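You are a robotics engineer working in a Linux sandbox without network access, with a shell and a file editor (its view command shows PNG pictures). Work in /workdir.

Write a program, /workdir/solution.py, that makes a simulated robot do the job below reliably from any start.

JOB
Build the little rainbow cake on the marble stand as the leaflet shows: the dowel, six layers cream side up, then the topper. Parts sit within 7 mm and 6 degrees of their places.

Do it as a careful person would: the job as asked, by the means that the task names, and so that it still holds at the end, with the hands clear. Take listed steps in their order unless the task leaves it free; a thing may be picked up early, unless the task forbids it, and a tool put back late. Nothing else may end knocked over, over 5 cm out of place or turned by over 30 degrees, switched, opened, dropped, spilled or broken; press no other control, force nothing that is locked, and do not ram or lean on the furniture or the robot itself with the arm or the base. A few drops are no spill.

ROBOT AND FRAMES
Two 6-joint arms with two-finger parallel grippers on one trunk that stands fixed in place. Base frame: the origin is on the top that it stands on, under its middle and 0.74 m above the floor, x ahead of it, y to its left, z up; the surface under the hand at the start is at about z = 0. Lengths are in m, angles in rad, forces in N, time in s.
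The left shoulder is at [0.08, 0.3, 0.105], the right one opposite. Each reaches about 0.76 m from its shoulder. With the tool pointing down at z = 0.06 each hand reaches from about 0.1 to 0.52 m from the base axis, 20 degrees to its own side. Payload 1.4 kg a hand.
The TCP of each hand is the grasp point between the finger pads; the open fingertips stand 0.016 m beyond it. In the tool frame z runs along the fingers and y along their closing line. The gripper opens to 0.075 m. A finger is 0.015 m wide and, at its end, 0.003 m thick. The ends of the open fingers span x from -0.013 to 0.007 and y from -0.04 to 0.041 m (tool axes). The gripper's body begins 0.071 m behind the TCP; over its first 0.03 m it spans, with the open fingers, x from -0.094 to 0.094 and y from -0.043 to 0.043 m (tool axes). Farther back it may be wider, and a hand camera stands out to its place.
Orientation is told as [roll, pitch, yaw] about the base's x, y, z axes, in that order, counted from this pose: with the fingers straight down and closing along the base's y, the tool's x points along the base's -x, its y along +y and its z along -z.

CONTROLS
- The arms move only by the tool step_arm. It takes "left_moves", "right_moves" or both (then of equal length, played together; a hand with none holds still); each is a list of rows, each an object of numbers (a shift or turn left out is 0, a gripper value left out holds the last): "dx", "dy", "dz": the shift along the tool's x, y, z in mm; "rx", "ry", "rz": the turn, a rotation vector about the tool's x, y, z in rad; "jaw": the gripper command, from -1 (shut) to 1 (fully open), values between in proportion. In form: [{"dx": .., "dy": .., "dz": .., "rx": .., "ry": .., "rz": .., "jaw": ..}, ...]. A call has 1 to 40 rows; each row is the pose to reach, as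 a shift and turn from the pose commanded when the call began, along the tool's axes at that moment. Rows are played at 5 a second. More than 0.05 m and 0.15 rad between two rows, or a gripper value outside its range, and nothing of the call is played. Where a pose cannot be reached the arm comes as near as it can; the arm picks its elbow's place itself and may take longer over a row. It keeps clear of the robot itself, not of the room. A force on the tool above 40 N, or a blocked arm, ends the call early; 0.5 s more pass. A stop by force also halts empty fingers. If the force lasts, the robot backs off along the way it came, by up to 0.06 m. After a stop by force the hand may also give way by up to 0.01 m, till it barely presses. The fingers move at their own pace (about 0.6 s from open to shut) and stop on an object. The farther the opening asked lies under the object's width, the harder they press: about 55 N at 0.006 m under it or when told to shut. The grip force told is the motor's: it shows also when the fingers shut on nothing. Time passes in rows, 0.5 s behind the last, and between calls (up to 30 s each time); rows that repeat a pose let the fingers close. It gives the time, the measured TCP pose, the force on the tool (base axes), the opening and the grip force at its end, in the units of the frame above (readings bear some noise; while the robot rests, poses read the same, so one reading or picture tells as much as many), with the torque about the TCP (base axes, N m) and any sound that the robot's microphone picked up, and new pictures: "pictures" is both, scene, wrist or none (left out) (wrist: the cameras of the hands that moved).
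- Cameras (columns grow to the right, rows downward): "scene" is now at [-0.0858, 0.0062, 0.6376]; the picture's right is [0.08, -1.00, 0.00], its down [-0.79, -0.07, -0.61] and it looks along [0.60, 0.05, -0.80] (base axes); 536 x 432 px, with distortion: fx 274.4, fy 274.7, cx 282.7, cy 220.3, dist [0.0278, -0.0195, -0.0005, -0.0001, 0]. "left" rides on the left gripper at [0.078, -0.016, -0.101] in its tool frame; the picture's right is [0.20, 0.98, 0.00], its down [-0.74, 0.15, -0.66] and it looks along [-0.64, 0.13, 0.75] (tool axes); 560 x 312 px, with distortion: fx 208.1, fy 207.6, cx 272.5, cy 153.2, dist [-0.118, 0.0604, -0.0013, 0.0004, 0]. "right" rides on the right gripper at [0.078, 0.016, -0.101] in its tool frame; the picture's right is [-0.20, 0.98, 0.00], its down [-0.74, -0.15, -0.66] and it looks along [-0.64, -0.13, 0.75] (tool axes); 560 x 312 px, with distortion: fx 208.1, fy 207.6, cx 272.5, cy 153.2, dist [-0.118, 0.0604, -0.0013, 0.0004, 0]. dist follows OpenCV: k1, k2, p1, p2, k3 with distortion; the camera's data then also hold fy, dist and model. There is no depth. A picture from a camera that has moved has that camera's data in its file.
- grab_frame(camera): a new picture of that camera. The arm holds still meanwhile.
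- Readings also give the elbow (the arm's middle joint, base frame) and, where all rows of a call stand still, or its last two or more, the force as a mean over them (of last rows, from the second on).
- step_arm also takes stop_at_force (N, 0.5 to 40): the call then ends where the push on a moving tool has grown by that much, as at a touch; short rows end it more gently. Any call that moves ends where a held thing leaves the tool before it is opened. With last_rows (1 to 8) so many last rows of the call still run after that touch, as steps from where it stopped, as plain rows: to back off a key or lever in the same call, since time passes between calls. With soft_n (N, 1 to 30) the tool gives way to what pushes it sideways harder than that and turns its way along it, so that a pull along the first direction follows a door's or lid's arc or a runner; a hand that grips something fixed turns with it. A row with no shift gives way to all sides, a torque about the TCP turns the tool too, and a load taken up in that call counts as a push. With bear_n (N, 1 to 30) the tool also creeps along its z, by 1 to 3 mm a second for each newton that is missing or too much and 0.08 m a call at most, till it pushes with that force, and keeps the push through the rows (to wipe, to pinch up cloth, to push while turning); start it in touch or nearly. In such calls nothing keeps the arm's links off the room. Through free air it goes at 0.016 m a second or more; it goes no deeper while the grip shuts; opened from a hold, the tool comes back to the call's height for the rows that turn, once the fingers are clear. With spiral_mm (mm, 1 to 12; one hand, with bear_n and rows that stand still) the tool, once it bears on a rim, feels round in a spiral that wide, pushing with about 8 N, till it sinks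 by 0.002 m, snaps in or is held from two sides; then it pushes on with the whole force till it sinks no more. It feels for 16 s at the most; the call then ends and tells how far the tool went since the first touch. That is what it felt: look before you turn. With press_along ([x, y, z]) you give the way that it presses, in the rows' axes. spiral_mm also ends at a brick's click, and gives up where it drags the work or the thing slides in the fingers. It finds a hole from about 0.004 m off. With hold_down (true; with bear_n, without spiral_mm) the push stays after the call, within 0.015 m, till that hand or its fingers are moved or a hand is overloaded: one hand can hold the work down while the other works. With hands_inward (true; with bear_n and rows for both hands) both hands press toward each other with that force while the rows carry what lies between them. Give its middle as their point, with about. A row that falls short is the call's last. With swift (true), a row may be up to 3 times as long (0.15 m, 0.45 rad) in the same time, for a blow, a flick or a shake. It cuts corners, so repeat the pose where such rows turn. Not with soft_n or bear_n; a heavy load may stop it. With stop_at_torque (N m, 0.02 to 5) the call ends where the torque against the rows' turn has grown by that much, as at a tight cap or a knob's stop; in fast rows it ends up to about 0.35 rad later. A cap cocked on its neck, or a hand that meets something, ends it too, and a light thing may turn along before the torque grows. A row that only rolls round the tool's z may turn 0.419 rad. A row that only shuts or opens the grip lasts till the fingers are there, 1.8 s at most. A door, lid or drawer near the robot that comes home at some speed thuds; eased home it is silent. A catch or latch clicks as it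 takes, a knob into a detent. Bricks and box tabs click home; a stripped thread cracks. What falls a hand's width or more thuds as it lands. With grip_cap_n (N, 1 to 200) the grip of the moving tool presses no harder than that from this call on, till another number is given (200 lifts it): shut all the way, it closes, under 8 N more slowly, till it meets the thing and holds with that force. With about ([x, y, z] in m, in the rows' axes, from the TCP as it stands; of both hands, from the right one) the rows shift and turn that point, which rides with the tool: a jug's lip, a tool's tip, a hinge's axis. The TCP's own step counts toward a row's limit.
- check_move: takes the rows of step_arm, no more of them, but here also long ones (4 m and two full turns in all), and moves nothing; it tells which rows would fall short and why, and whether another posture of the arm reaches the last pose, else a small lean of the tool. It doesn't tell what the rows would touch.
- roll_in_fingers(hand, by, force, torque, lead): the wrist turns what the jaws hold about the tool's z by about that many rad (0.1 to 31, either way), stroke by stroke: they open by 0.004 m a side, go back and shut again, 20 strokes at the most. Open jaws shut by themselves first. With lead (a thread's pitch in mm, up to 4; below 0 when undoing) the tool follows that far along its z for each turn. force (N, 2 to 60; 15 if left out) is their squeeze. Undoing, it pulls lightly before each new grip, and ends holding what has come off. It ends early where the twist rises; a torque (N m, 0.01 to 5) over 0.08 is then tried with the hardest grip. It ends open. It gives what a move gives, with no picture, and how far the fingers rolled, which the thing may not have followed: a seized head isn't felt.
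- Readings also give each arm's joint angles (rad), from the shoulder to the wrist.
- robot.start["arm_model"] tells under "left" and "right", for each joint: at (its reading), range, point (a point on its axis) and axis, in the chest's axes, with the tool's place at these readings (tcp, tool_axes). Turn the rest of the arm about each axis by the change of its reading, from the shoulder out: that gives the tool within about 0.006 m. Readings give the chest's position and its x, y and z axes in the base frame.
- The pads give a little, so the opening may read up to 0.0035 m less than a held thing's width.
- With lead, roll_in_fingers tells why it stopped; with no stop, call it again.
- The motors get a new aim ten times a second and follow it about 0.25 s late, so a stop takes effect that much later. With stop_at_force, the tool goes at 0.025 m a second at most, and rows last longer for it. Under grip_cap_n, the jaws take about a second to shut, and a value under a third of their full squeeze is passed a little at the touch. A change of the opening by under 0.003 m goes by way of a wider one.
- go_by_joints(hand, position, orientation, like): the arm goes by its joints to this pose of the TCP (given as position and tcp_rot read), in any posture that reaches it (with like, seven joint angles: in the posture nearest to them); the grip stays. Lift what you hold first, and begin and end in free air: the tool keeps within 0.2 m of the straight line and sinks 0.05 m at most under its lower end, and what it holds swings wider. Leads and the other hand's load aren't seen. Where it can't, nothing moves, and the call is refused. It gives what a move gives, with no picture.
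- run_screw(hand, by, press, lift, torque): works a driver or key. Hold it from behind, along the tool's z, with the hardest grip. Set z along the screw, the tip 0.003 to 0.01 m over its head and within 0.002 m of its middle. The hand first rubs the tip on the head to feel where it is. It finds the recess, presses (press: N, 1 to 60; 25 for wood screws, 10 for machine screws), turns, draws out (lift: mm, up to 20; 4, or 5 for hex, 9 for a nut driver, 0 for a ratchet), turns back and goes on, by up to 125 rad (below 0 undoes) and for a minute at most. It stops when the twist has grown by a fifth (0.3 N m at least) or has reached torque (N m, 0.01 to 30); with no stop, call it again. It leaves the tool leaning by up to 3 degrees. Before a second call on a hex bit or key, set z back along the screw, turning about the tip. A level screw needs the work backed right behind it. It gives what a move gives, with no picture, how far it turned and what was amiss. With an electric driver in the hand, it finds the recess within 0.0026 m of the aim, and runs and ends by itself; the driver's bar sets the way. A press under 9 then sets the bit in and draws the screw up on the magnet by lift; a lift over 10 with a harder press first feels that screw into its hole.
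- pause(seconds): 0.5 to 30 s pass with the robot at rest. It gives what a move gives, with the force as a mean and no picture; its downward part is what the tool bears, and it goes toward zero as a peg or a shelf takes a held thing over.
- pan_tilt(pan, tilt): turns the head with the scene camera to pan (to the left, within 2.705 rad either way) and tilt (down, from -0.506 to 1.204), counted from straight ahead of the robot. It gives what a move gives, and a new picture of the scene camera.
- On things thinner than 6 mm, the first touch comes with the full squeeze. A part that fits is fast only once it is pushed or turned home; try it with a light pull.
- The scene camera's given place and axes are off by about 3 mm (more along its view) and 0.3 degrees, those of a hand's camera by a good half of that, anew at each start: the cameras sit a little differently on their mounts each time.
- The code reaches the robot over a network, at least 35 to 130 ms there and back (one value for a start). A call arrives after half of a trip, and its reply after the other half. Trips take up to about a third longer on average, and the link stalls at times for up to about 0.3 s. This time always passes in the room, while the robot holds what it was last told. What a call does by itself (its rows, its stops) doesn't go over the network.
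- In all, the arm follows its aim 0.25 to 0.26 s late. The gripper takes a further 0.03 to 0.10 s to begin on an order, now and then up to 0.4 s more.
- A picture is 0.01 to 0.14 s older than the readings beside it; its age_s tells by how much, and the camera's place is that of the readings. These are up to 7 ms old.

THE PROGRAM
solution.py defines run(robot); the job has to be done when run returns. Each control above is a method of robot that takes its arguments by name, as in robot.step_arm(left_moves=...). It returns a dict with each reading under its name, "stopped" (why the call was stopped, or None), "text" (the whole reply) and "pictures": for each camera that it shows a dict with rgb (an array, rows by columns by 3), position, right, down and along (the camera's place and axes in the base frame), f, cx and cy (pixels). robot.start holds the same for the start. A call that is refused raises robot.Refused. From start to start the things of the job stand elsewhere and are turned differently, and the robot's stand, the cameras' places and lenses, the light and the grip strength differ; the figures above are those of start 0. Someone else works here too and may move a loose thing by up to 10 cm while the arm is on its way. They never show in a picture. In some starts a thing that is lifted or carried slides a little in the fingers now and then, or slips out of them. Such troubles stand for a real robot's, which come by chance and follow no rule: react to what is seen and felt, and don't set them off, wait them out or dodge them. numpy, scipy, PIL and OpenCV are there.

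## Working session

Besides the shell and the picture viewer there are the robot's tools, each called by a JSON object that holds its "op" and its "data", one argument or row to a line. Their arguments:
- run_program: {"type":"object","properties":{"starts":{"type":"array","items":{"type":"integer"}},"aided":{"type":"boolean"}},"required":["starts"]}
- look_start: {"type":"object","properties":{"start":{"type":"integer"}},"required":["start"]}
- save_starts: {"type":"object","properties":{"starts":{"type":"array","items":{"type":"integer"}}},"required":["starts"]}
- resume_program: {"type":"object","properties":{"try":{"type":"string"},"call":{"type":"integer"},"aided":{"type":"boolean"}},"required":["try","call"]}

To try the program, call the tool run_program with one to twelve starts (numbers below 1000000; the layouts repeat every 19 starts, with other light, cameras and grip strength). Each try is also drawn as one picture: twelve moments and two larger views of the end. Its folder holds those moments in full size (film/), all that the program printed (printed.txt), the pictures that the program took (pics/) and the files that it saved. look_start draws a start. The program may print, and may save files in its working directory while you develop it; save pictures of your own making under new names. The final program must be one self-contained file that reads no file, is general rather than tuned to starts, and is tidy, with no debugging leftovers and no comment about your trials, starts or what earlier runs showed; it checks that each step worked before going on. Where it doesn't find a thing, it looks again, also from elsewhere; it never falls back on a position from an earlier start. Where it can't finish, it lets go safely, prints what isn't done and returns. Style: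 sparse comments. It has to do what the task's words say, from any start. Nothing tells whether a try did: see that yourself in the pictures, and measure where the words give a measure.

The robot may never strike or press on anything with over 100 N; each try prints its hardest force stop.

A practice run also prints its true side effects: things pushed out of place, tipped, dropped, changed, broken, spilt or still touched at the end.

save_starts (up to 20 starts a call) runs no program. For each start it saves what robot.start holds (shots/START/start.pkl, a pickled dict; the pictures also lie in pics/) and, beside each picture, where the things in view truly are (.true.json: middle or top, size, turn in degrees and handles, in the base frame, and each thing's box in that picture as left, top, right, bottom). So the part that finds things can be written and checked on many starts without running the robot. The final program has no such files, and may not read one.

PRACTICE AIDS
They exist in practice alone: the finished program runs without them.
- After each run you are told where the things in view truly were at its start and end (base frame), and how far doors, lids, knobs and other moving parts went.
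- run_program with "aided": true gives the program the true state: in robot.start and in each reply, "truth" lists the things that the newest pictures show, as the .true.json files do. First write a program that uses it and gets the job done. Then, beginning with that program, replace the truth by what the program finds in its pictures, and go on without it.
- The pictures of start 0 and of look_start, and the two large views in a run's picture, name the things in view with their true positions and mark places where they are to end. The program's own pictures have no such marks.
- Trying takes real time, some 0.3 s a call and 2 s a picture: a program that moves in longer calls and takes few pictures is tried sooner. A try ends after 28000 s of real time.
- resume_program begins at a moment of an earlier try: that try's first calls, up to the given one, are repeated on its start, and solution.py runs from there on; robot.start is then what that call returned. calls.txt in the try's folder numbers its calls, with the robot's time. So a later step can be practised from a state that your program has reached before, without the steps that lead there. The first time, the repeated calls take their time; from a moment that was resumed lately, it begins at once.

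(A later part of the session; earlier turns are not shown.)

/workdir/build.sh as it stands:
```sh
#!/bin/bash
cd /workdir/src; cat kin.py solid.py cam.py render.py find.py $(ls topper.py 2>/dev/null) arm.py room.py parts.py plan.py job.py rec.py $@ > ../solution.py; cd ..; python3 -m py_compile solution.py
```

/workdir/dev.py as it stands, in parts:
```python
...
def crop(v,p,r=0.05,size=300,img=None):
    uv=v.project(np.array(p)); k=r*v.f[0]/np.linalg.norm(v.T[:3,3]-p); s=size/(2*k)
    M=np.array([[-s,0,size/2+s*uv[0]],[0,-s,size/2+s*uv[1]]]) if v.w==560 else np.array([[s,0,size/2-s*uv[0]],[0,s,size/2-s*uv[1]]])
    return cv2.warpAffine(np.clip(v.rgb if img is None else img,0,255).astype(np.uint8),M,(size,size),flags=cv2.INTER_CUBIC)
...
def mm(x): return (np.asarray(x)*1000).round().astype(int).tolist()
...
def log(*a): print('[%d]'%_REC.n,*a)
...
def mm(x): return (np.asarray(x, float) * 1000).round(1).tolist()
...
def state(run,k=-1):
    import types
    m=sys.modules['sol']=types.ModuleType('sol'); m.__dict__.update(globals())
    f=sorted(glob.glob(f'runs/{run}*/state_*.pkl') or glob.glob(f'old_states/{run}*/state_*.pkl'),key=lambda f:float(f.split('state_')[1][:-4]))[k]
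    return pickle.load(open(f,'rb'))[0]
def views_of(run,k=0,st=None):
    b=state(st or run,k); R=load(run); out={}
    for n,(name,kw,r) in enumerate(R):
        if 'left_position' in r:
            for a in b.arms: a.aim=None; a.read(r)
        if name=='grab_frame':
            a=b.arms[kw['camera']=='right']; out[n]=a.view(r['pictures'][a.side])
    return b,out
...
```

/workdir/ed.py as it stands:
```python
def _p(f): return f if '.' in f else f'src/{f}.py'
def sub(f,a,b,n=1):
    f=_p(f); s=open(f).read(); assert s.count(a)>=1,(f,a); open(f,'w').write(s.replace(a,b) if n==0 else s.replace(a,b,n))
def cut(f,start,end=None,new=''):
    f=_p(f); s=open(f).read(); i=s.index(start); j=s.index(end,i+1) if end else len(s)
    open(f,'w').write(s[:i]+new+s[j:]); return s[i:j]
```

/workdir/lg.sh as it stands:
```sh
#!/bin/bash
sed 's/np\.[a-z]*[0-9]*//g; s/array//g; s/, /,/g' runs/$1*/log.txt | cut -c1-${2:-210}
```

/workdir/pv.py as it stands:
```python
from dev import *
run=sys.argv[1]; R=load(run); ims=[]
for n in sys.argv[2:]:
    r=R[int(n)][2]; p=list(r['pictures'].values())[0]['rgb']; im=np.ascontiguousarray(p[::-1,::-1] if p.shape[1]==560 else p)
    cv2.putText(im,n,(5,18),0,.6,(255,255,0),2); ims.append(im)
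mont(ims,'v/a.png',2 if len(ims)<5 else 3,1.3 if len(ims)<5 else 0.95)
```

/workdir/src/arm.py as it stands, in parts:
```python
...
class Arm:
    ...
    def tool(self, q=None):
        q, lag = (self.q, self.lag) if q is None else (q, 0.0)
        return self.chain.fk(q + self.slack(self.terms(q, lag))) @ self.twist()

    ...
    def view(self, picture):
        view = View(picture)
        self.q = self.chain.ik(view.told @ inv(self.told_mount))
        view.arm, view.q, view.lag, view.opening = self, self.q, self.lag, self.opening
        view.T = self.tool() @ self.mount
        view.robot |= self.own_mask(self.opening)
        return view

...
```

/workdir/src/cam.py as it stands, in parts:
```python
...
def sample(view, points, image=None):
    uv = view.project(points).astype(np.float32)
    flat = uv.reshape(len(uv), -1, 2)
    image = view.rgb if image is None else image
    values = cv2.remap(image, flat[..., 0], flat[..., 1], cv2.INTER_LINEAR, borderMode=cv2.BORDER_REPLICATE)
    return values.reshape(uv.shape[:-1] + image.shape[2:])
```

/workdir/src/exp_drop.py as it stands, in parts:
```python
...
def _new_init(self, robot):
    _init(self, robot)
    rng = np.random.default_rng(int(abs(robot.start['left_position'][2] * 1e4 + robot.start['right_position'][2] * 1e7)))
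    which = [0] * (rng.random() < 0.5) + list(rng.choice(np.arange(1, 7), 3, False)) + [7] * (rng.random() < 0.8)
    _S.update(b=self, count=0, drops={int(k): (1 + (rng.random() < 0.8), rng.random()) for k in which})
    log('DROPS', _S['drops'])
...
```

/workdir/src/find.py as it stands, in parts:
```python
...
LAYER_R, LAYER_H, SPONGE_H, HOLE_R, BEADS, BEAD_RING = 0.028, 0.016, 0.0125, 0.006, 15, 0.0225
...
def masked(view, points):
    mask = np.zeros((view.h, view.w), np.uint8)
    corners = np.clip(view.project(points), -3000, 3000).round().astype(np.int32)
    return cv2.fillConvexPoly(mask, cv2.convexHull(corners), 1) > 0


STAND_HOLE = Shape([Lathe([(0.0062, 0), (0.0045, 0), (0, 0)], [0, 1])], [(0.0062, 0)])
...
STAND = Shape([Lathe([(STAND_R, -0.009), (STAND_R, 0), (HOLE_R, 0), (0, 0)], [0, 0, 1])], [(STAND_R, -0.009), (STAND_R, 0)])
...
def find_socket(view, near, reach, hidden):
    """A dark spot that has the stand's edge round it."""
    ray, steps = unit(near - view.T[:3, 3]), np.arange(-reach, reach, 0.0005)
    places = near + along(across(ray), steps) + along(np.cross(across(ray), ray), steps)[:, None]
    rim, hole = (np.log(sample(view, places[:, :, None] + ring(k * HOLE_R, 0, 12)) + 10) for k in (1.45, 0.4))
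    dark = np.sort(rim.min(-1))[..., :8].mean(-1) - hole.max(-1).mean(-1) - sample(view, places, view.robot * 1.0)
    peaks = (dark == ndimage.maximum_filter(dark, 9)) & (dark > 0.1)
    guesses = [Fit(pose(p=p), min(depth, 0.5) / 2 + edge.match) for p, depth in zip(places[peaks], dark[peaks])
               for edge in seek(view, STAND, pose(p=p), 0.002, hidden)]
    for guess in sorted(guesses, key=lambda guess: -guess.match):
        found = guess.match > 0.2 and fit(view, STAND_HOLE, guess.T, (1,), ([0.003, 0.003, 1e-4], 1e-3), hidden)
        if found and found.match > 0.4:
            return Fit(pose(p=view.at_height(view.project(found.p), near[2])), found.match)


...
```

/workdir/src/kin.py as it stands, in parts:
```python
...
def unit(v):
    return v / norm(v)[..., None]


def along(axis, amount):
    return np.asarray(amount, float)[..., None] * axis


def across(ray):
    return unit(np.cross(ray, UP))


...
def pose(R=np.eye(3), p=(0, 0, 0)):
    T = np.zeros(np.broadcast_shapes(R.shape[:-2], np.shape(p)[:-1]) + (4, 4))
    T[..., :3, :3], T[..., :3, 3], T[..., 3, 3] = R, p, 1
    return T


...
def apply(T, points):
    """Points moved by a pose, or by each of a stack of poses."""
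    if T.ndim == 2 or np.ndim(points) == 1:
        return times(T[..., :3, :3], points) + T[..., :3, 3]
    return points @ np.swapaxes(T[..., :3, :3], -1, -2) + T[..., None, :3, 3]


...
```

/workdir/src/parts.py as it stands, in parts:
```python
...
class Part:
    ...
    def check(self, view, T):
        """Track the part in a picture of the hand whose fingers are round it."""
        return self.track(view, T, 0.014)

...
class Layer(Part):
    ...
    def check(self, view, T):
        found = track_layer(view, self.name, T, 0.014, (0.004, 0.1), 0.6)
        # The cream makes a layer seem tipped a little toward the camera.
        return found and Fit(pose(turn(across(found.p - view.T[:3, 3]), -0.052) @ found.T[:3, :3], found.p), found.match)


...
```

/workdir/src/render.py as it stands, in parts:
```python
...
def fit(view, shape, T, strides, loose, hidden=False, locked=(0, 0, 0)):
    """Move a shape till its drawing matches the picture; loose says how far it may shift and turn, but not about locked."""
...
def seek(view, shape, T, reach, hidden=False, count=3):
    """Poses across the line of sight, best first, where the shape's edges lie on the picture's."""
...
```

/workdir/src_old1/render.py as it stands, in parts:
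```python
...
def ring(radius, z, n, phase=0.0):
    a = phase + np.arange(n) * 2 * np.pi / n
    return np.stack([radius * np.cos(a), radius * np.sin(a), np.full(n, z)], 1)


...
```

```bash
cd /workdir && ./lg.sh 039_start171 190 | sed -n '/TROUBLE dowel test/,/TROUBLE dowel it cannot/p' | grep -v -E 'CHECKPOINT|stock|resid' | head -90
```

```text
[24 48s] TROUBLE dowel test drop ('TRUE',[446,-109,74],0,-107.0) 
[30 60s] seat cost 0.0 layover inf
[30 60s] viewpoint left 853 [-0.4,0.24,0.36,0.5,0.3] room 37.8 cos -0.5
[33 74s]    right held [283.3,35.5,82.5] [-6.7,15.6,999.9] 0.46 mouth [283.9,45.5,42.0] [0.0,0.0,1000.0] 0.56
[34 74s]    left held [280.6,34.6,82.5] [10.5,21.0,999.7] 0.37 mouth [281.4,42.8,42.0] [0.0,0.0,1000.0] 0.98
[34 74s] offset [-0.3,-9.8,39.9] miss [-1.7,-11.7] axis [2.3,22.2] mouth [283.7,45.3,42.4] ('TRUE',[291,34,102],1,-80.0) 
[36 80s]    right held [288.2,46.3,58.9] [-22.3,-13.0,999.7] 0.4 mouth [288.3,42.3,42.4] [0.0,0.0,1000.0] 0.5
[37 80s]    left held [282.1,42.5,58.5] [13.7,-1.0,999.9] 0.49 mouth [282.7,43.8,42.0] [0.0,0.0,1000.0] 0.95
[37 80s] offset [-1.8,2.3,17.9] miss [-3.0,0.5] axis [-8.1,5.1] mouth [290.0,44.1,39.9] ('TRUE',[293,41,78],1,-80.0) 
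[39 85s]    right held [288.5,45.6,57.7] [-2.4,-13.6,999.9] 0.44 mouth [290.0,43.4,39.9] [0.0,0.0,1000.0] 0.51
[40 85s]    left held [281.3,45.3,59.8] [18.5,-6.9,999.8] 0.51 mouth [282.9,44.4,42.0] [0.0,0.0,1000.0] 0.93
[40 85s] offset [-1.9,1.8,18.1] miss [-3.1,0.0] axis [5.9,-4.4] mouth [290.4,43.8,39.4] ('TRUE',[293,40,78],1,-79.0) 
[42 91s]    right held [288.5,45.1,57.4] [0.5,-16.5,999.9] 0.43 mouth [287.4,46.9,39.4] [0.0,0.0,1000.0] 0.57
[43 91s]    left held [280.8,45.6,60.1] [11.9,-12.8,999.8] 0.53 mouth [282.6,44.4,42.0] [0.0,0.0,1000.0] 0.94
[43 91s] offset [-0.3,-3.4,11.1] miss [-1.2,-4.8] axis [5.9,-11.8] mouth [288.8,48.6,37.3] ('TRUE',[293,40,78],1,-79.0) 
[45 96s]    right held [287.5,45.9,48.2] [-0.3,12.6,999.9] 0.41 mouth [291.3,46.4,37.3] [0.0,0.0,1000.0] 0.6
[46 96s]    left held [282.1,41.9,52.9] [9.2,15.7,999.8] 0.53 mouth [282.6,44.3,42.0] [0.0,0.0,1000.0] 0.95
[46 96s] offset [-1.8,1.7,12.5] miss [-2.8,0.3] axis [4.3,16.2] mouth [289.3,44.2,40.2] ('TRUE',[293,41,78],1,-79.0) 
[48 101s]    right held [288.3,45.8,52.9] [1.8,-3.8,1000.0] 0.45 mouth [289.9,43.1,40.2] [0.0,0.0,1000.0] 0.47
[49 101s]    left held [280.5,45.5,54.7] [5.6,-2.6,1000.0] 0.53 mouth [282.5,43.5,42.0] [0.0,0.0,1000.0] 0.94
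[49 101s] offset [-2.1,2.1,12.7] miss [-3.1,0.7] axis [3.0,-1.9] mouth [290.4,43.7,39.4] ('TRUE',[293,40,78],1,-79.0) 
[51 107s]    right held [288.3,45.7,52.3] [8.1,-4.5,1000.0] 0.44 mouth [290.0,43.8,39.4] [0.0,0.0,1000.0] 0.46
[52 107s]    left held [280.6,45.6,54.9] [10.0,-3.8,999.9] 0.53 mouth [282.5,43.5,42.0] [0.0,0.0,1000.0] 0.92
[52 107s] offset [-1.8,1.8,12.8] miss [-2.8,0.4] axis [8.7,-3.5] mouth [290.1,43.9,39.2] ('TRUE',[293,40,78],1,-79.0) 
[54 112s]    right held [288.3,45.8,52.2] [10.3,-6.6,999.9] 0.44 mouth [290.4,44.5,39.2] [0.0,0.0,1000.0] 0.48
[55 112s]    left held [280.7,45.4,54.9] [10.3,-6.6,999.9] 0.53 mouth [283.0,43.7,42.0] [0.0,0.0,1000.0] 0.95
[55 112s] offset [-2.1,1.2,12.7] miss [-3.1,-0.1] axis [10.3,-6.6] mouth [290.4,44.6,39.2] ('TRUE',[293,40,78],1,-79.0) 
[57 117s]    right held [288.0,46.2,51.8] [8.6,-2.4,1000.0] 0.42 mouth [289.7,44.3,39.2] [0.0,0.0,1000.0] 0.44
[58 117s]    left held [280.7,45.3,54.6] [12.4,-1.2,999.9] 0.53 mouth [282.9,43.9,42.0] [0.0,0.0,1000.0] 0.95
[58 117s] offset [-2.2,1.4,12.6] miss [-3.2,-0.0] axis [9.8,-0.5] mouth [290.2,44.8,38.5] ('TRUE',[293,40,78],1,-78.0) 
[59 122s] TROUBLE dowel it will not go in ('TRUE',[293,40,78],1,-78.0) 
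[65 134s] seat cost 0.05 layover inf
[65 134s] viewpoint left 853 [-0.4,0.24,0.36,0.5,0.05] room 39.0 cos -0.32
[68 149s]    right held [275.1,33.5,75.5] [21.6,18.8,999.6] 0.23 mouth [285.0,45.0,42.0] [0.0,0.0,1000.0] 0.0
[69 149s]    left held [270.4,32.2,75.7] [8.1,14.9,999.9] 0.52 mouth [282.5,44.0,42.0] [0.0,0.0,1000.0] 0.98
[69 149s] TROUBLE dowel the hands' cameras disagree on where it is ('TRUE',[280,29,103],1,-90.0) 
[75 161s] seat cost 0.05 layover inf
[75 161s] viewpoint left 853 [0.0,0.24,0.36,0.5,0.05] room 39.0 cos -0.32
[78 174s]    right held [278.8,31.5,76.2] [15.9,25.4,999.6] 0.49 mouth [285.0,45.0,42.0] [0.0,0.0,1000.0] 0.0
[79 174s]    left held [276.5,29.7,76.3] [3.4,15.5,999.9] 0.63 mouth [281.5,46.5,42.0] [0.0,0.0,1000.0] 0.98
[79 174s] offset [-6.9,-14.6,35.5] miss [-8.5,-16.8] axis [10.9,18.7] mouth [285.7,46.1,40.6] ('TRUE',[285,28,104],1,-69.0) 
[81 180s]    right held [289.7,49.3,51.2] [-11.1,-12.0,999.9] 0.35 mouth [294.0,46.5,40.6] [0.0,0.0,1000.0] 0.49
[82 180s]    left held [282.0,46.5,52.5] [3.8,1.4,1000.0] 0.53 mouth [283.1,47.9,42.0] [0.0,0.0,1000.0] 0.94
[82 180s] offset [-4.5,2.5,12.6] miss [-5.5,1.2] axis [-8.9,-1.8] mouth [294.2,46.8,40.3] ('TRUE',[293,41,78],1,-69.0) 
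[84 185s] TROUBLE dowel the right hand does not see its place ('TRUE',[294,41,78],1,-69.0) 
[90 197s] seat cost 0.0 layover inf
[90 197s] lay down at [211.3,-469.8,4.8] [483.0,836.5,258.8]
[92 211s] lowered [-5.8,-3.1,3.9] beyond 5.0
[94 215s] TROUBLE dowel it cannot be put in place with this grasp ('TRUE',[213,-452,5],90,-31.0) 
```

```bash
cd /workdir && ./lg.sh 039_start176 190 | sed -n '/choose topper/,$p' | grep -v -E 'CHECKPOINT|stock|resid' | head -70; ./lg.sh 039_start175 190 | grep -B5 'TROUBLE dowel the left'
```

```text
[210 429s] choose topper right 3.49 lean 1.52 width [75.0,49.0] q [-0.5993  0.5036  1.8124  0.9437  0.909   1.0685]
[212 437s]    guesses [(281,[0.0,-829.0,-559.2]),(281,[0.0,-829.0,-559.2]),(213,[214.6,-800.8,-559.2])]
[212 437s] spot [-0.2,-1.0,0.9] ([397.9,-352.3,46.7],[-11.0,-823.9,-566.6],(0.84)) was [402.8,-347.2,45.1] ('TRUE',[399,-373,28],125,-6.0)
[212 437s] choose topper right 2.78 lean 1.52 width [75.0,49.0] q [-0.6226  0.4911  1.8334  0.9364  0.9038  1.0542]
[214 446s]       topper 213 [-0.0,0.0,0.0] 0.74
[214 446s]    pin 25.5 -0.02 0.0 23.5
[214 446s] at grasp [397.8,-352.6,47.2] [-42.9,-820.0,-570.8] 0.74 off [2.5,-1.6,-2.2] lag [-2.2,-9.2,1.7,1.3,-4.1,-2.2] ('TRUE',[399,-373,28],125,-6.0)
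[215 448s] opening 47.9 ('TRUE',[400,-374,28],125,-6.0)
[216 450s] seat cost 3.32 layover inf
[216 450s] viewpoint left 417 [-0.6,0.19,0.3,0.5,0.18] room 37.8 cos 0.06
[220 463s]       topper 136 [0.0,-0.0,0.0] 0.93
[220 463s]    pin 31.0 0.0 -0.5 23.0
[220 463s]    right held [326.2,-37.4,167.4] [17.6,9.6,999.8] 0.93 mouth [328.5,-40.3,136.2] [46.0,9.4,998.9] 0.77
[221 463s]       topper 89 [-0.0,-0.0,0.0] 0.97
[221 463s]    pin 25.1 0.01 -1.5 18.5
[221 463s]    left held [325.9,-28.7,168.7] [37.2,11.6,999.2] 0.97 mouth [328.4,-37.4,135.9] [0.0,0.0,1000.0] 0.86
[221 463s] offset [-1.8,2.9,31.0] miss [0.4,8.4] axis [26.4,14.7] mouth [328.5,-40.3,136.2] ('TRUE',[323,-32,199],1,94.0) ('TRUE',[325,-34,78],1,-54.0)
[223 469s]       topper 148 [0.0,-0.0,0.0] 0.92
[223 469s]    pin 25.3 -0.02 -2.5 21.0
[223 469s]    right held [327.9,-42.4,145.1] [3.9,-18.4,999.8] 0.92 mouth [328.3,-40.5,136.6] [-53.7,17.8,998.4] 0.61
[224 469s]       topper 69 [148.4,14.9,-11.5] 0.92
[224 469s]    pin 19.8 -0.07 1.0 14.5
[224 469s]    left held [328.5,-40.8,143.7] [-22.4,-19.7,999.6] 0.92 mouth [328.5,-36.4,135.1] [0.0,0.0,1000.0] 0.85
[224 469s] offset [-0.3,-1.9,9.4] miss [0.2,-0.8] axis [-10.1,-6.1] mouth [328.3,-40.5,136.6] ('TRUE',[325,-38,176],1,94.0) ('TRUE',[325,-34,78],1,-54.0)
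[225 473s] sunk to 15.4 lag [-0.0,8.8,-4.7,-4.8,-4.5,-3.4]
[226 473s]       topper -130 [108.2,541.7,-213.6] 0.11
[226 473s]    in line right None
[229 479s]       topper 148 [0.0,-0.0,0.0] 0.92
[229 479s]    pin 20.4 0.05 -1.5 21.5
[229 479s] TROUBLE topper the right hand does not see its place ('TRUE',[325,-37,174],0,94.0) 
[235 491s] seat cost 3.62 layover 2.97
[235 491s] lay down at [314.0,-180.0,17.6] [866.4,0.0,499.4]
[237 500s] lowered [-3.3,-1.2,1.0] beyond 5.0
[239 504s] choose topper right 0.87 lean 0.99 width [75.0,49.0] q [0.2753 0.2963 1.841  0.9804 1.367  0.2038]
[241 507s]    guesses [(412,[694.7,0.0,719.3]),(408,[652.8,-237.6,719.3]),(349,[652.8,-237.6,719.3])]
[241 507s] spot [-0.3,-0.2,0.7] ([296.6,-182.1,14.1],[766.2,-124.2,630.5],(0.86)) was [310.8,-181.4,18.5] ('TRUE',[324,-183,31],44,91.0)
[241 507s] choose topper right 0.24 lean 0.79 width [75.0,49.0] q [0.2557 0.2555 1.9124 0.9733 1.3516 0.285 ]
[243 517s]       topper 393 [0.0,-0.0,0.0] 0.8
[243 517s]    pin 7.0 -0.01 -3.5 12.5
[243 517s] at grasp [296.6,-182.1,14.1] [766.2,-124.2,630.5] 0.8 off [0.8,-0.8,0.2] lag [-2.4,-3.8,-3.4,0.2,-2.0,-2.5] ('TRUE',[324,-183,31],44,91.0)
[244 518s] opening 48.7 ('TRUE',[324,-183,32],44,91.0)
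[245 520s] seat cost 0.85 layover inf
[245 520s] viewpoint left 416 [-0.4,0.22,0.3,0.5,0.3] room 38.2 cos -0.17
[248 527s]       topper 243 [0.0,-0.0,0.0] 0.83
[248 527s]    pin 14.2 -0.03 -3.5 12.5
[248 527s]    right held [315.6,-39.4,171.5] [52.9,-30.5,998.1] 0.83 mouth [326.1,-36.5,139.0] [0.0,0.0,1000.0] 0.8
[249 527s]       topper 34 [-145.2,-35.2,-4.6] 0.85
[249 527s]    pin 26.9 0.0 -1.0 20.5
[249 527s]    left held [323.2,-29.0,167.3] [-41.3,-42.1,998.3] 0.85 mouth [327.4,-38.1,139.7] [0.0,0.0,1000.0] 0.87
[249 527s] offset [-1.9,1.1,25.2] miss [0.9,4.3] axis [-20.3,-54.0] mouth [326.1,-36.5,139.0] ('TRUE',[320,-36,197],5,123.0) ('TRUE',[325,-34,78],0,-53.0)
[251 533s]       topper 266 [0.0,-0.0,0.0] 0.93
[251 533s]    pin 17.2 0.0 3.5 17.5
[251 533s]    right held [321.4,-39.3,149.4] [1.2,-2.4,1000.0] 0.93 mouth [326.8,-38.0,139.5] [0.0,0.0,1000.0] 0.79
[252 533s]       topper 36 [-0.0,-0.0,0.0] 0.84
[252 533s]    pin 24.0 0.0 -0.5 18.0
[252 533s]    left held [323.9,-33.8,151.3] [-14.4,-5.9,999.9] 0.84 mouth [327.4,-37.1,140.0] [0.0,0.0,1000.0] 0.86
[252 533s] offset [-2.6,0.0,10.3] miss [-1.7,1.0] axis [-6.7,-4.2] mouth [326.8,-38.0,139.5] ('TRUE',[321,-35,182],2,123.0) ('TRUE',[325,-34,78],0,-53.0)
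[254 538s]       topper 260 [0.0,-0.0,0.0] 0.93
[254 538s]    pin 16.8 0.0 -1.0 13.0
[254 538s]    right held [322.3,-41.2,153.1] [6.0,-5.8,1000.0] 0.93 mouth [326.8,-37.8,139.0] [0.0,0.0,1000.0] 0.79
[255 538s]       topper 32 [-0.0,-0.0,0.0] 0.82
[255 538s]    pin 23.8 0.0 -0.5 18.0
[255 538s]    left held [324.7,-35.6,150.5] [0.1,-6.6,1000.0] 0.82 mouth [327.2,-37.2,139.8] [0.0,0.0,1000.0] 0.86
[255 538s] offset [-1.5,-1.9,9.6] miss [-0.7,-1.0] axis [2.1,-4.3] mouth [326.8,-37.8,139.0] ('TRUE',[322,-37,181],2,123.0) ('TRUE',[325,-34,78],0,-53.0)
[256 542s] sunk to 12.2 lag [-1.7,13.5,-5.0,-5.7,1.6,-0.8]
[257 542s]       topper 286 [0.0,-0.0,0.0] 0.91
[257 542s]    pin 0.2 -0.12 4.5 18.0
[257 542s]    in line right (0.2,-32.8,-9.5,(0.91))
[258 542s]       topper 40 [-0.0,-0.0,0.0] 0.77
[258 542s]    in line left None
[51 172s] viewpoint right 783 [0.2,0.19,0.36,-0.5,0.3] room 39.2 cos -0.08
[54 182s]    left held [358.0,-29.8,87.1] [13.5,13.4,999.8] 0.7 mouth [360.0,-30.0,42.0] [0.0,0.0,1000.0] 0.0
[55 182s]    right held [358.2,-30.0,87.1] [10.2,15.7,999.8] 0.67 mouth [366.7,-30.3,42.0] [0.0,0.0,1000.0] 0.84
[55 182s]    resid 4.2
[55 182s] offset [-6.0,3.7,43.9] miss [-7.6,5.5] axis [13.6,16.3] mouth [364.0,-33.5,37.9] ('TRUE',[354,-31,147],0,-122.0) 
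[57 188s] TROUBLE dowel the left hand does not see its place ('TRUE',[358,-34,109],1,-122.0) 
```

```bash
cd /workdir && grep -h -E '^(dowel|purple|blue|green|yellow|orange|red|topper):' runs/03[4678]_*/printed.txt runs/040*/printed.txt | sort | uniq -c; ls -d runs/03[4678]_* | wc -l; python3 pv.py 039_start175 57; cp v/a.png v/b.png; python3 pv.py 039_start176 255 258 261 262
```

```text
      1 orange: it is not between the fingers
      1 orange: the right hand does not see its place
      1 purple: it is not between the fingers
      3 purple: the fingers do not get round it
      1 red: there is no clear way
      1 topper: a move fell short
48
```

View /workdir/v/a.png

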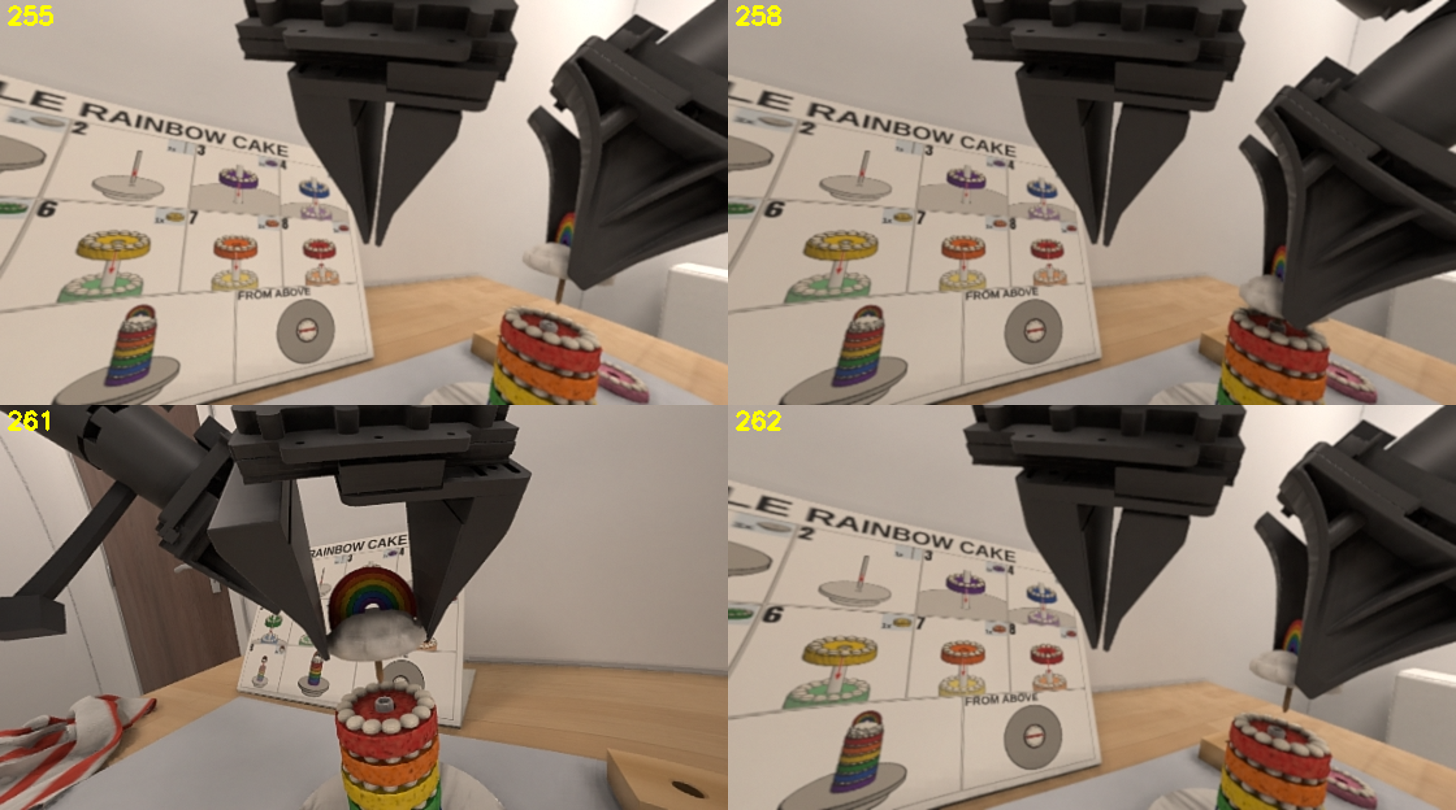

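View /workdir/v/b.png

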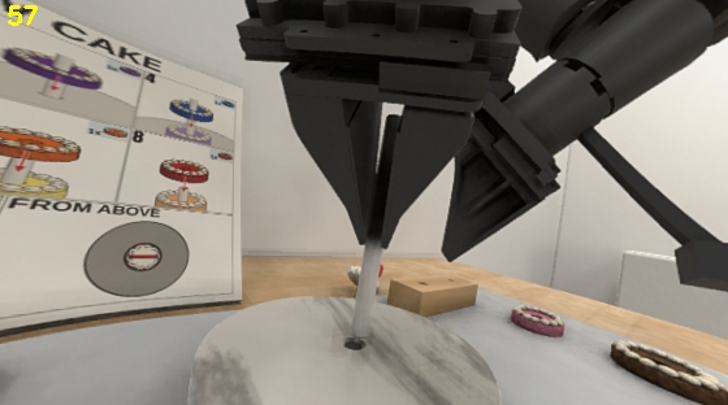

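```bash
cd /workdir && cat > t119.py <<'E'
from dev import *
b,V=views_of('039_start175',1); v=V[57]; a=v.arm
b2=state('039_start175',1); part=b2.parts[0]
found=part.check(v,b2.busy.tool()@b2.hold)
hidden = ndimage.binary_dilation(masked(v, apply(found.T, part.shape.hull)), iterations=3)
near=b2.mouths[b2.busy]; reach=0.03; view=v
print(mm(found.p),mm(near))
ray, steps = unit(near - view.T[:3, 3]), np.arange(-reach, reach, 0.0005)
places = near + along(across(ray), steps) + along(np.cross(across(ray), ray), steps)[:, None]
rim, hole = (np.log(sample(view, places[:, :, None] + ring(k * HOLE_R, 0, 12)) + 10) for k in (1.45, 0.4))
dark = np.sort(rim.min(-1))[..., :8].mean(-1) - hole.max(-1).mean(-1) - sample(view, places, view.robot * 1.0)
peaks = (dark == ndimage.maximum_filter(dark, 9)) & (dark > 0.1)
for p,d in zip(places[peaks],dark[peaks]):
    print(mm(p),round(d,2),[round(e.match,2) for e in seek(view, STAND, pose(p=p), 0.002, hidden)], fit(view, STAND_HOLE, pose(p=p), (1,), ([0.003, 0.003, 1e-4], 1e-3), hidden).match, fit(view, STAND_HOLE, pose(p=p), (1,), ([0.003, 0.003, 1e-4], 1e-3), False).match)
im=v.rgb.copy(); im[hidden]*=0.6
cv2.imwrite('v/a.png',np.hstack([crop(v,near,0.025,400),crop(v,near,0.025,400,im)])[...,::-1])
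E
python3 t119.py; grep -n "^def fit" -A48 src/render.py
```

```text
[363.0, -32.7, 43.1] [364.0, -33.5, 37.9]
[366.3, -34.2, 41.8] 0.7 [np.float32(0.4)] 0.0 0.8877619
166:def fit(view, shape, T, strides, loose, hidden=False, locked=(0, 0, 0)):
167-    """Move a shape till its drawing matches the picture; loose says how far it may shift and turn, but not about locked."""
168-    first, result = T, Fit(T)
169-    prior = np.diag(np.r_[np.ones(3) / loose[0], np.ones(3) / loose[1]] ** 2)
170-    prior[3:, 3:] += 1e6 * np.outer(locked, locked)
171-    for stride in strides:
172-        patch = Patch(view, shape, T, stride, hidden)
173-        for _ in range(7):
174-            terms = patch.usable and patch.compare(T)
175-            if not terms:
176-                break
177-            H, g, match, colours = terms
178-            gone = np.r_[T[:3, 3] - first[:3, 3], rotvec(T[:3, :3] @ first[:3, :3].T)]
179-            step = np.linalg.solve(H + prior, g - prior @ gone)
180-            after = apply(pose(rot(step[3:]) @ T[:3, :3], T[:3, 3] + step[:3]), shape.hull)
181-            moved = np.abs(view.project(after) - view.project(apply(T, shape.hull))).max() / stride
182-            step *= min(1.0, 3.0 / (moved + 1e-9))
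183-            T = pose(rot(step[3:]) @ T[:3, :3], T[:3, 3] + step[:3])
184-            result = Fit(T, match, colours)
185-            if moved < (0.08 if stride == strides[-1] else 0.2):
186-                break
187-    return result
188-
189-
190-def edge_tensor(image, faint):
191-    """Strength and doubled direction of the edges, the strength levelled off above faint."""
192-    gv, gu = np.gradient(image, axis=(0, 1))
193-    uu, vv, uv = (blur((a * b).sum(-1), 0.5) for a, b in ((gu, gu), (gv, gv), (gu, gv)))
194-    return np.stack([uu + vv, uu - vv, 2 * uv]) / (uu + vv + faint ** 2)
195-
196-
197-def seek(view, shape, T, reach, hidden=False, count=3):
198-    """Poses across the line of sight, best first, where the shape's edges lie on the picture's."""
199-    hull = apply(inv(view.T) @ T, shape.hull)
200-    middle, uv = hull.mean(0), view.pixels(hull)
201-    pad = int(1.2 * reach * view.f[0] / max(middle[2], 0.08)) + 1
202-    low = np.maximum(uv.min(0) - 4, -pad).astype(int)
203-    high = np.minimum(uv.max(0) + 5, [view.w + pad, view.h + pad]).astype(int)
204-    if min(high - low) < 9 or hull[:, 2].min() < 0.01:
205-        return []
206-    rays = view.rays(np.stack(np.meshgrid(*map(np.arange, low, high)), -1))
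207-    C = inv(T) @ view.T
208-    _, normal, paint = shape.cast(C[:3, 3], rays.reshape(-1, 3) @ C[:3, :3].T)
209-    drawing = np.c_[0.3 * normal, paint[:, None] == np.unique(paint)].reshape(rays.shape[:2] + (-1,))
210-    drawn = edge_tensor(blur(drawing.astype(np.float32), 0.9), 0.15)[1:]
211-    free = ~(view.robot | hidden)
212-    shown = np.vstack([edge_tensor(np.log(blur(view.rgb, 0.6) + 25), 0.04)[1:] * free, [free]]).astype(np.float32)
213-    shown = np.pad(shown, ((0, 0), (2 * pad,) * 2, (2 * pad,) * 2))[:, low[1] + pad:high[1] + 3 * pad, low[0] + pad:high[0] + 3 * pad]
214-    score = sum(cv2.matchTemplate(a, b, cv2.TM_CCORR) for a, b in zip(shown, [*drawn, -0.25 * (drawn ** 2).sum(0)]))
```

View /workdir/v/a.png

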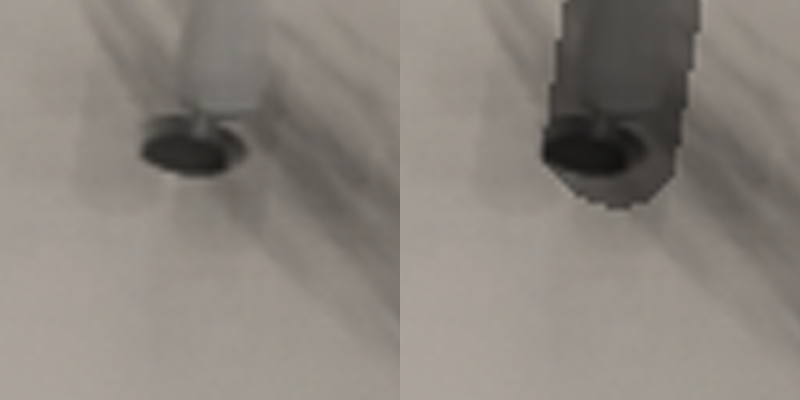

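```bash
cd /workdir && diff src_bak9/find.py src/find.py | head -30; cat > t120.py <<'E'
from ed import *
sub('find','''    for guess in sorted(guesses, key=lambda guess: -guess.match):
        found = guess.match > 0.2 and fit(view, STAND_HOLE, guess.T, (1,), ([0.003, 0.003, 1e-4], 1e-3), hidden)
''','''    for guess, mask in itertools.product(sorted(guesses, key=lambda guess: -guess.match), (hidden, False)):
        found = guess.match > 0.2 and fit(view, STAND_HOLE, guess.T, (1,), ([0.003, 0.003, 1e-4], 1e-3), mask)
''')
E
python3 t120.py; grep -l -E 'do not get round|not between|no clear way|fell short|does not see' runs/03[4678]_*/printed.txt
```

```text
298,301c298,303
<     best = best_of([Fit(pose(p=p), min(depth, 0.5) / 2 + edge.match) for p, depth in zip(places[peaks], dark[peaks])
<                     for edge in seek(view, STAND, pose(p=p), 0.002, hidden)], 0.2)
<     found = best and fit(view, STAND_HOLE, best.T, (1,), ([0.003, 0.003, 1e-4], 1e-3), hidden)
<     return found and Fit(pose(p=view.at_height(view.project(found.p), near[2])), found.match)
---
>     guesses = [Fit(pose(p=p), min(depth, 0.5) / 2 + edge.match) for p, depth in zip(places[peaks], dark[peaks])
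>                for edge in seek(view, STAND, pose(p=p), 0.002, hidden)]
>     for guess in sorted(guesses, key=lambda guess: -guess.match):
>         found = guess.match > 0.2 and fit(view, STAND_HOLE, guess.T, (1,), ([0.003, 0.003, 1e-4], 1e-3), hidden)
>         if found and found.match > 0.4:
>             return Fit(pose(p=view.at_height(view.project(found.p), near[2])), found.match)
318a321,326
> def trace_pole(view, top, bare, reach, hidden):
>     """Move the pose of the dowel's upper end sideways onto the stripe of its bare length."""
>     found = trace_dowel(view, top @ pose(p=-DOWEL_L * UP), DOWEL_L - bare, reach, 0.03, hidden)
>     return Fit(found.T @ pose(p=DOWEL_L * UP), found.match)
> 
> 
323c331
<     bare, down = POLE - (count - 1) * LAYER_H, pose(p=-DOWEL_L * UP)
---
>     bare = POLE - (count - 1) * LAYER_H
333c341
<     return top and Fit(trace_dowel(view, top.T @ down, DOWEL_L - bare, 0.003, 0.03, hidden).T @ inv(down), top.match)
---
>     return top and Fit(trace_pole(view, top.T, bare, 0.003, hidden).T, top.match)
runs/034_start118/printed.txt
runs/036_start131/printed.txt
runs/036_start134/printed.txt
runs/036_start138/printed.txt
runs/037_start150/printed.txt
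runs/038_start155/printed.txt
runs/038_start162/printed.txt
```

```bash
cd /workdir && sed 's/(1 + (rng.random() < 0.8), rng.random())/(2 + (rng.random() < 0.8), rng.random())/' src/exp_drop.py > src/exp_drop3.py && ./build.sh exp_drop3.py && echo ok
```

```text
ok
```

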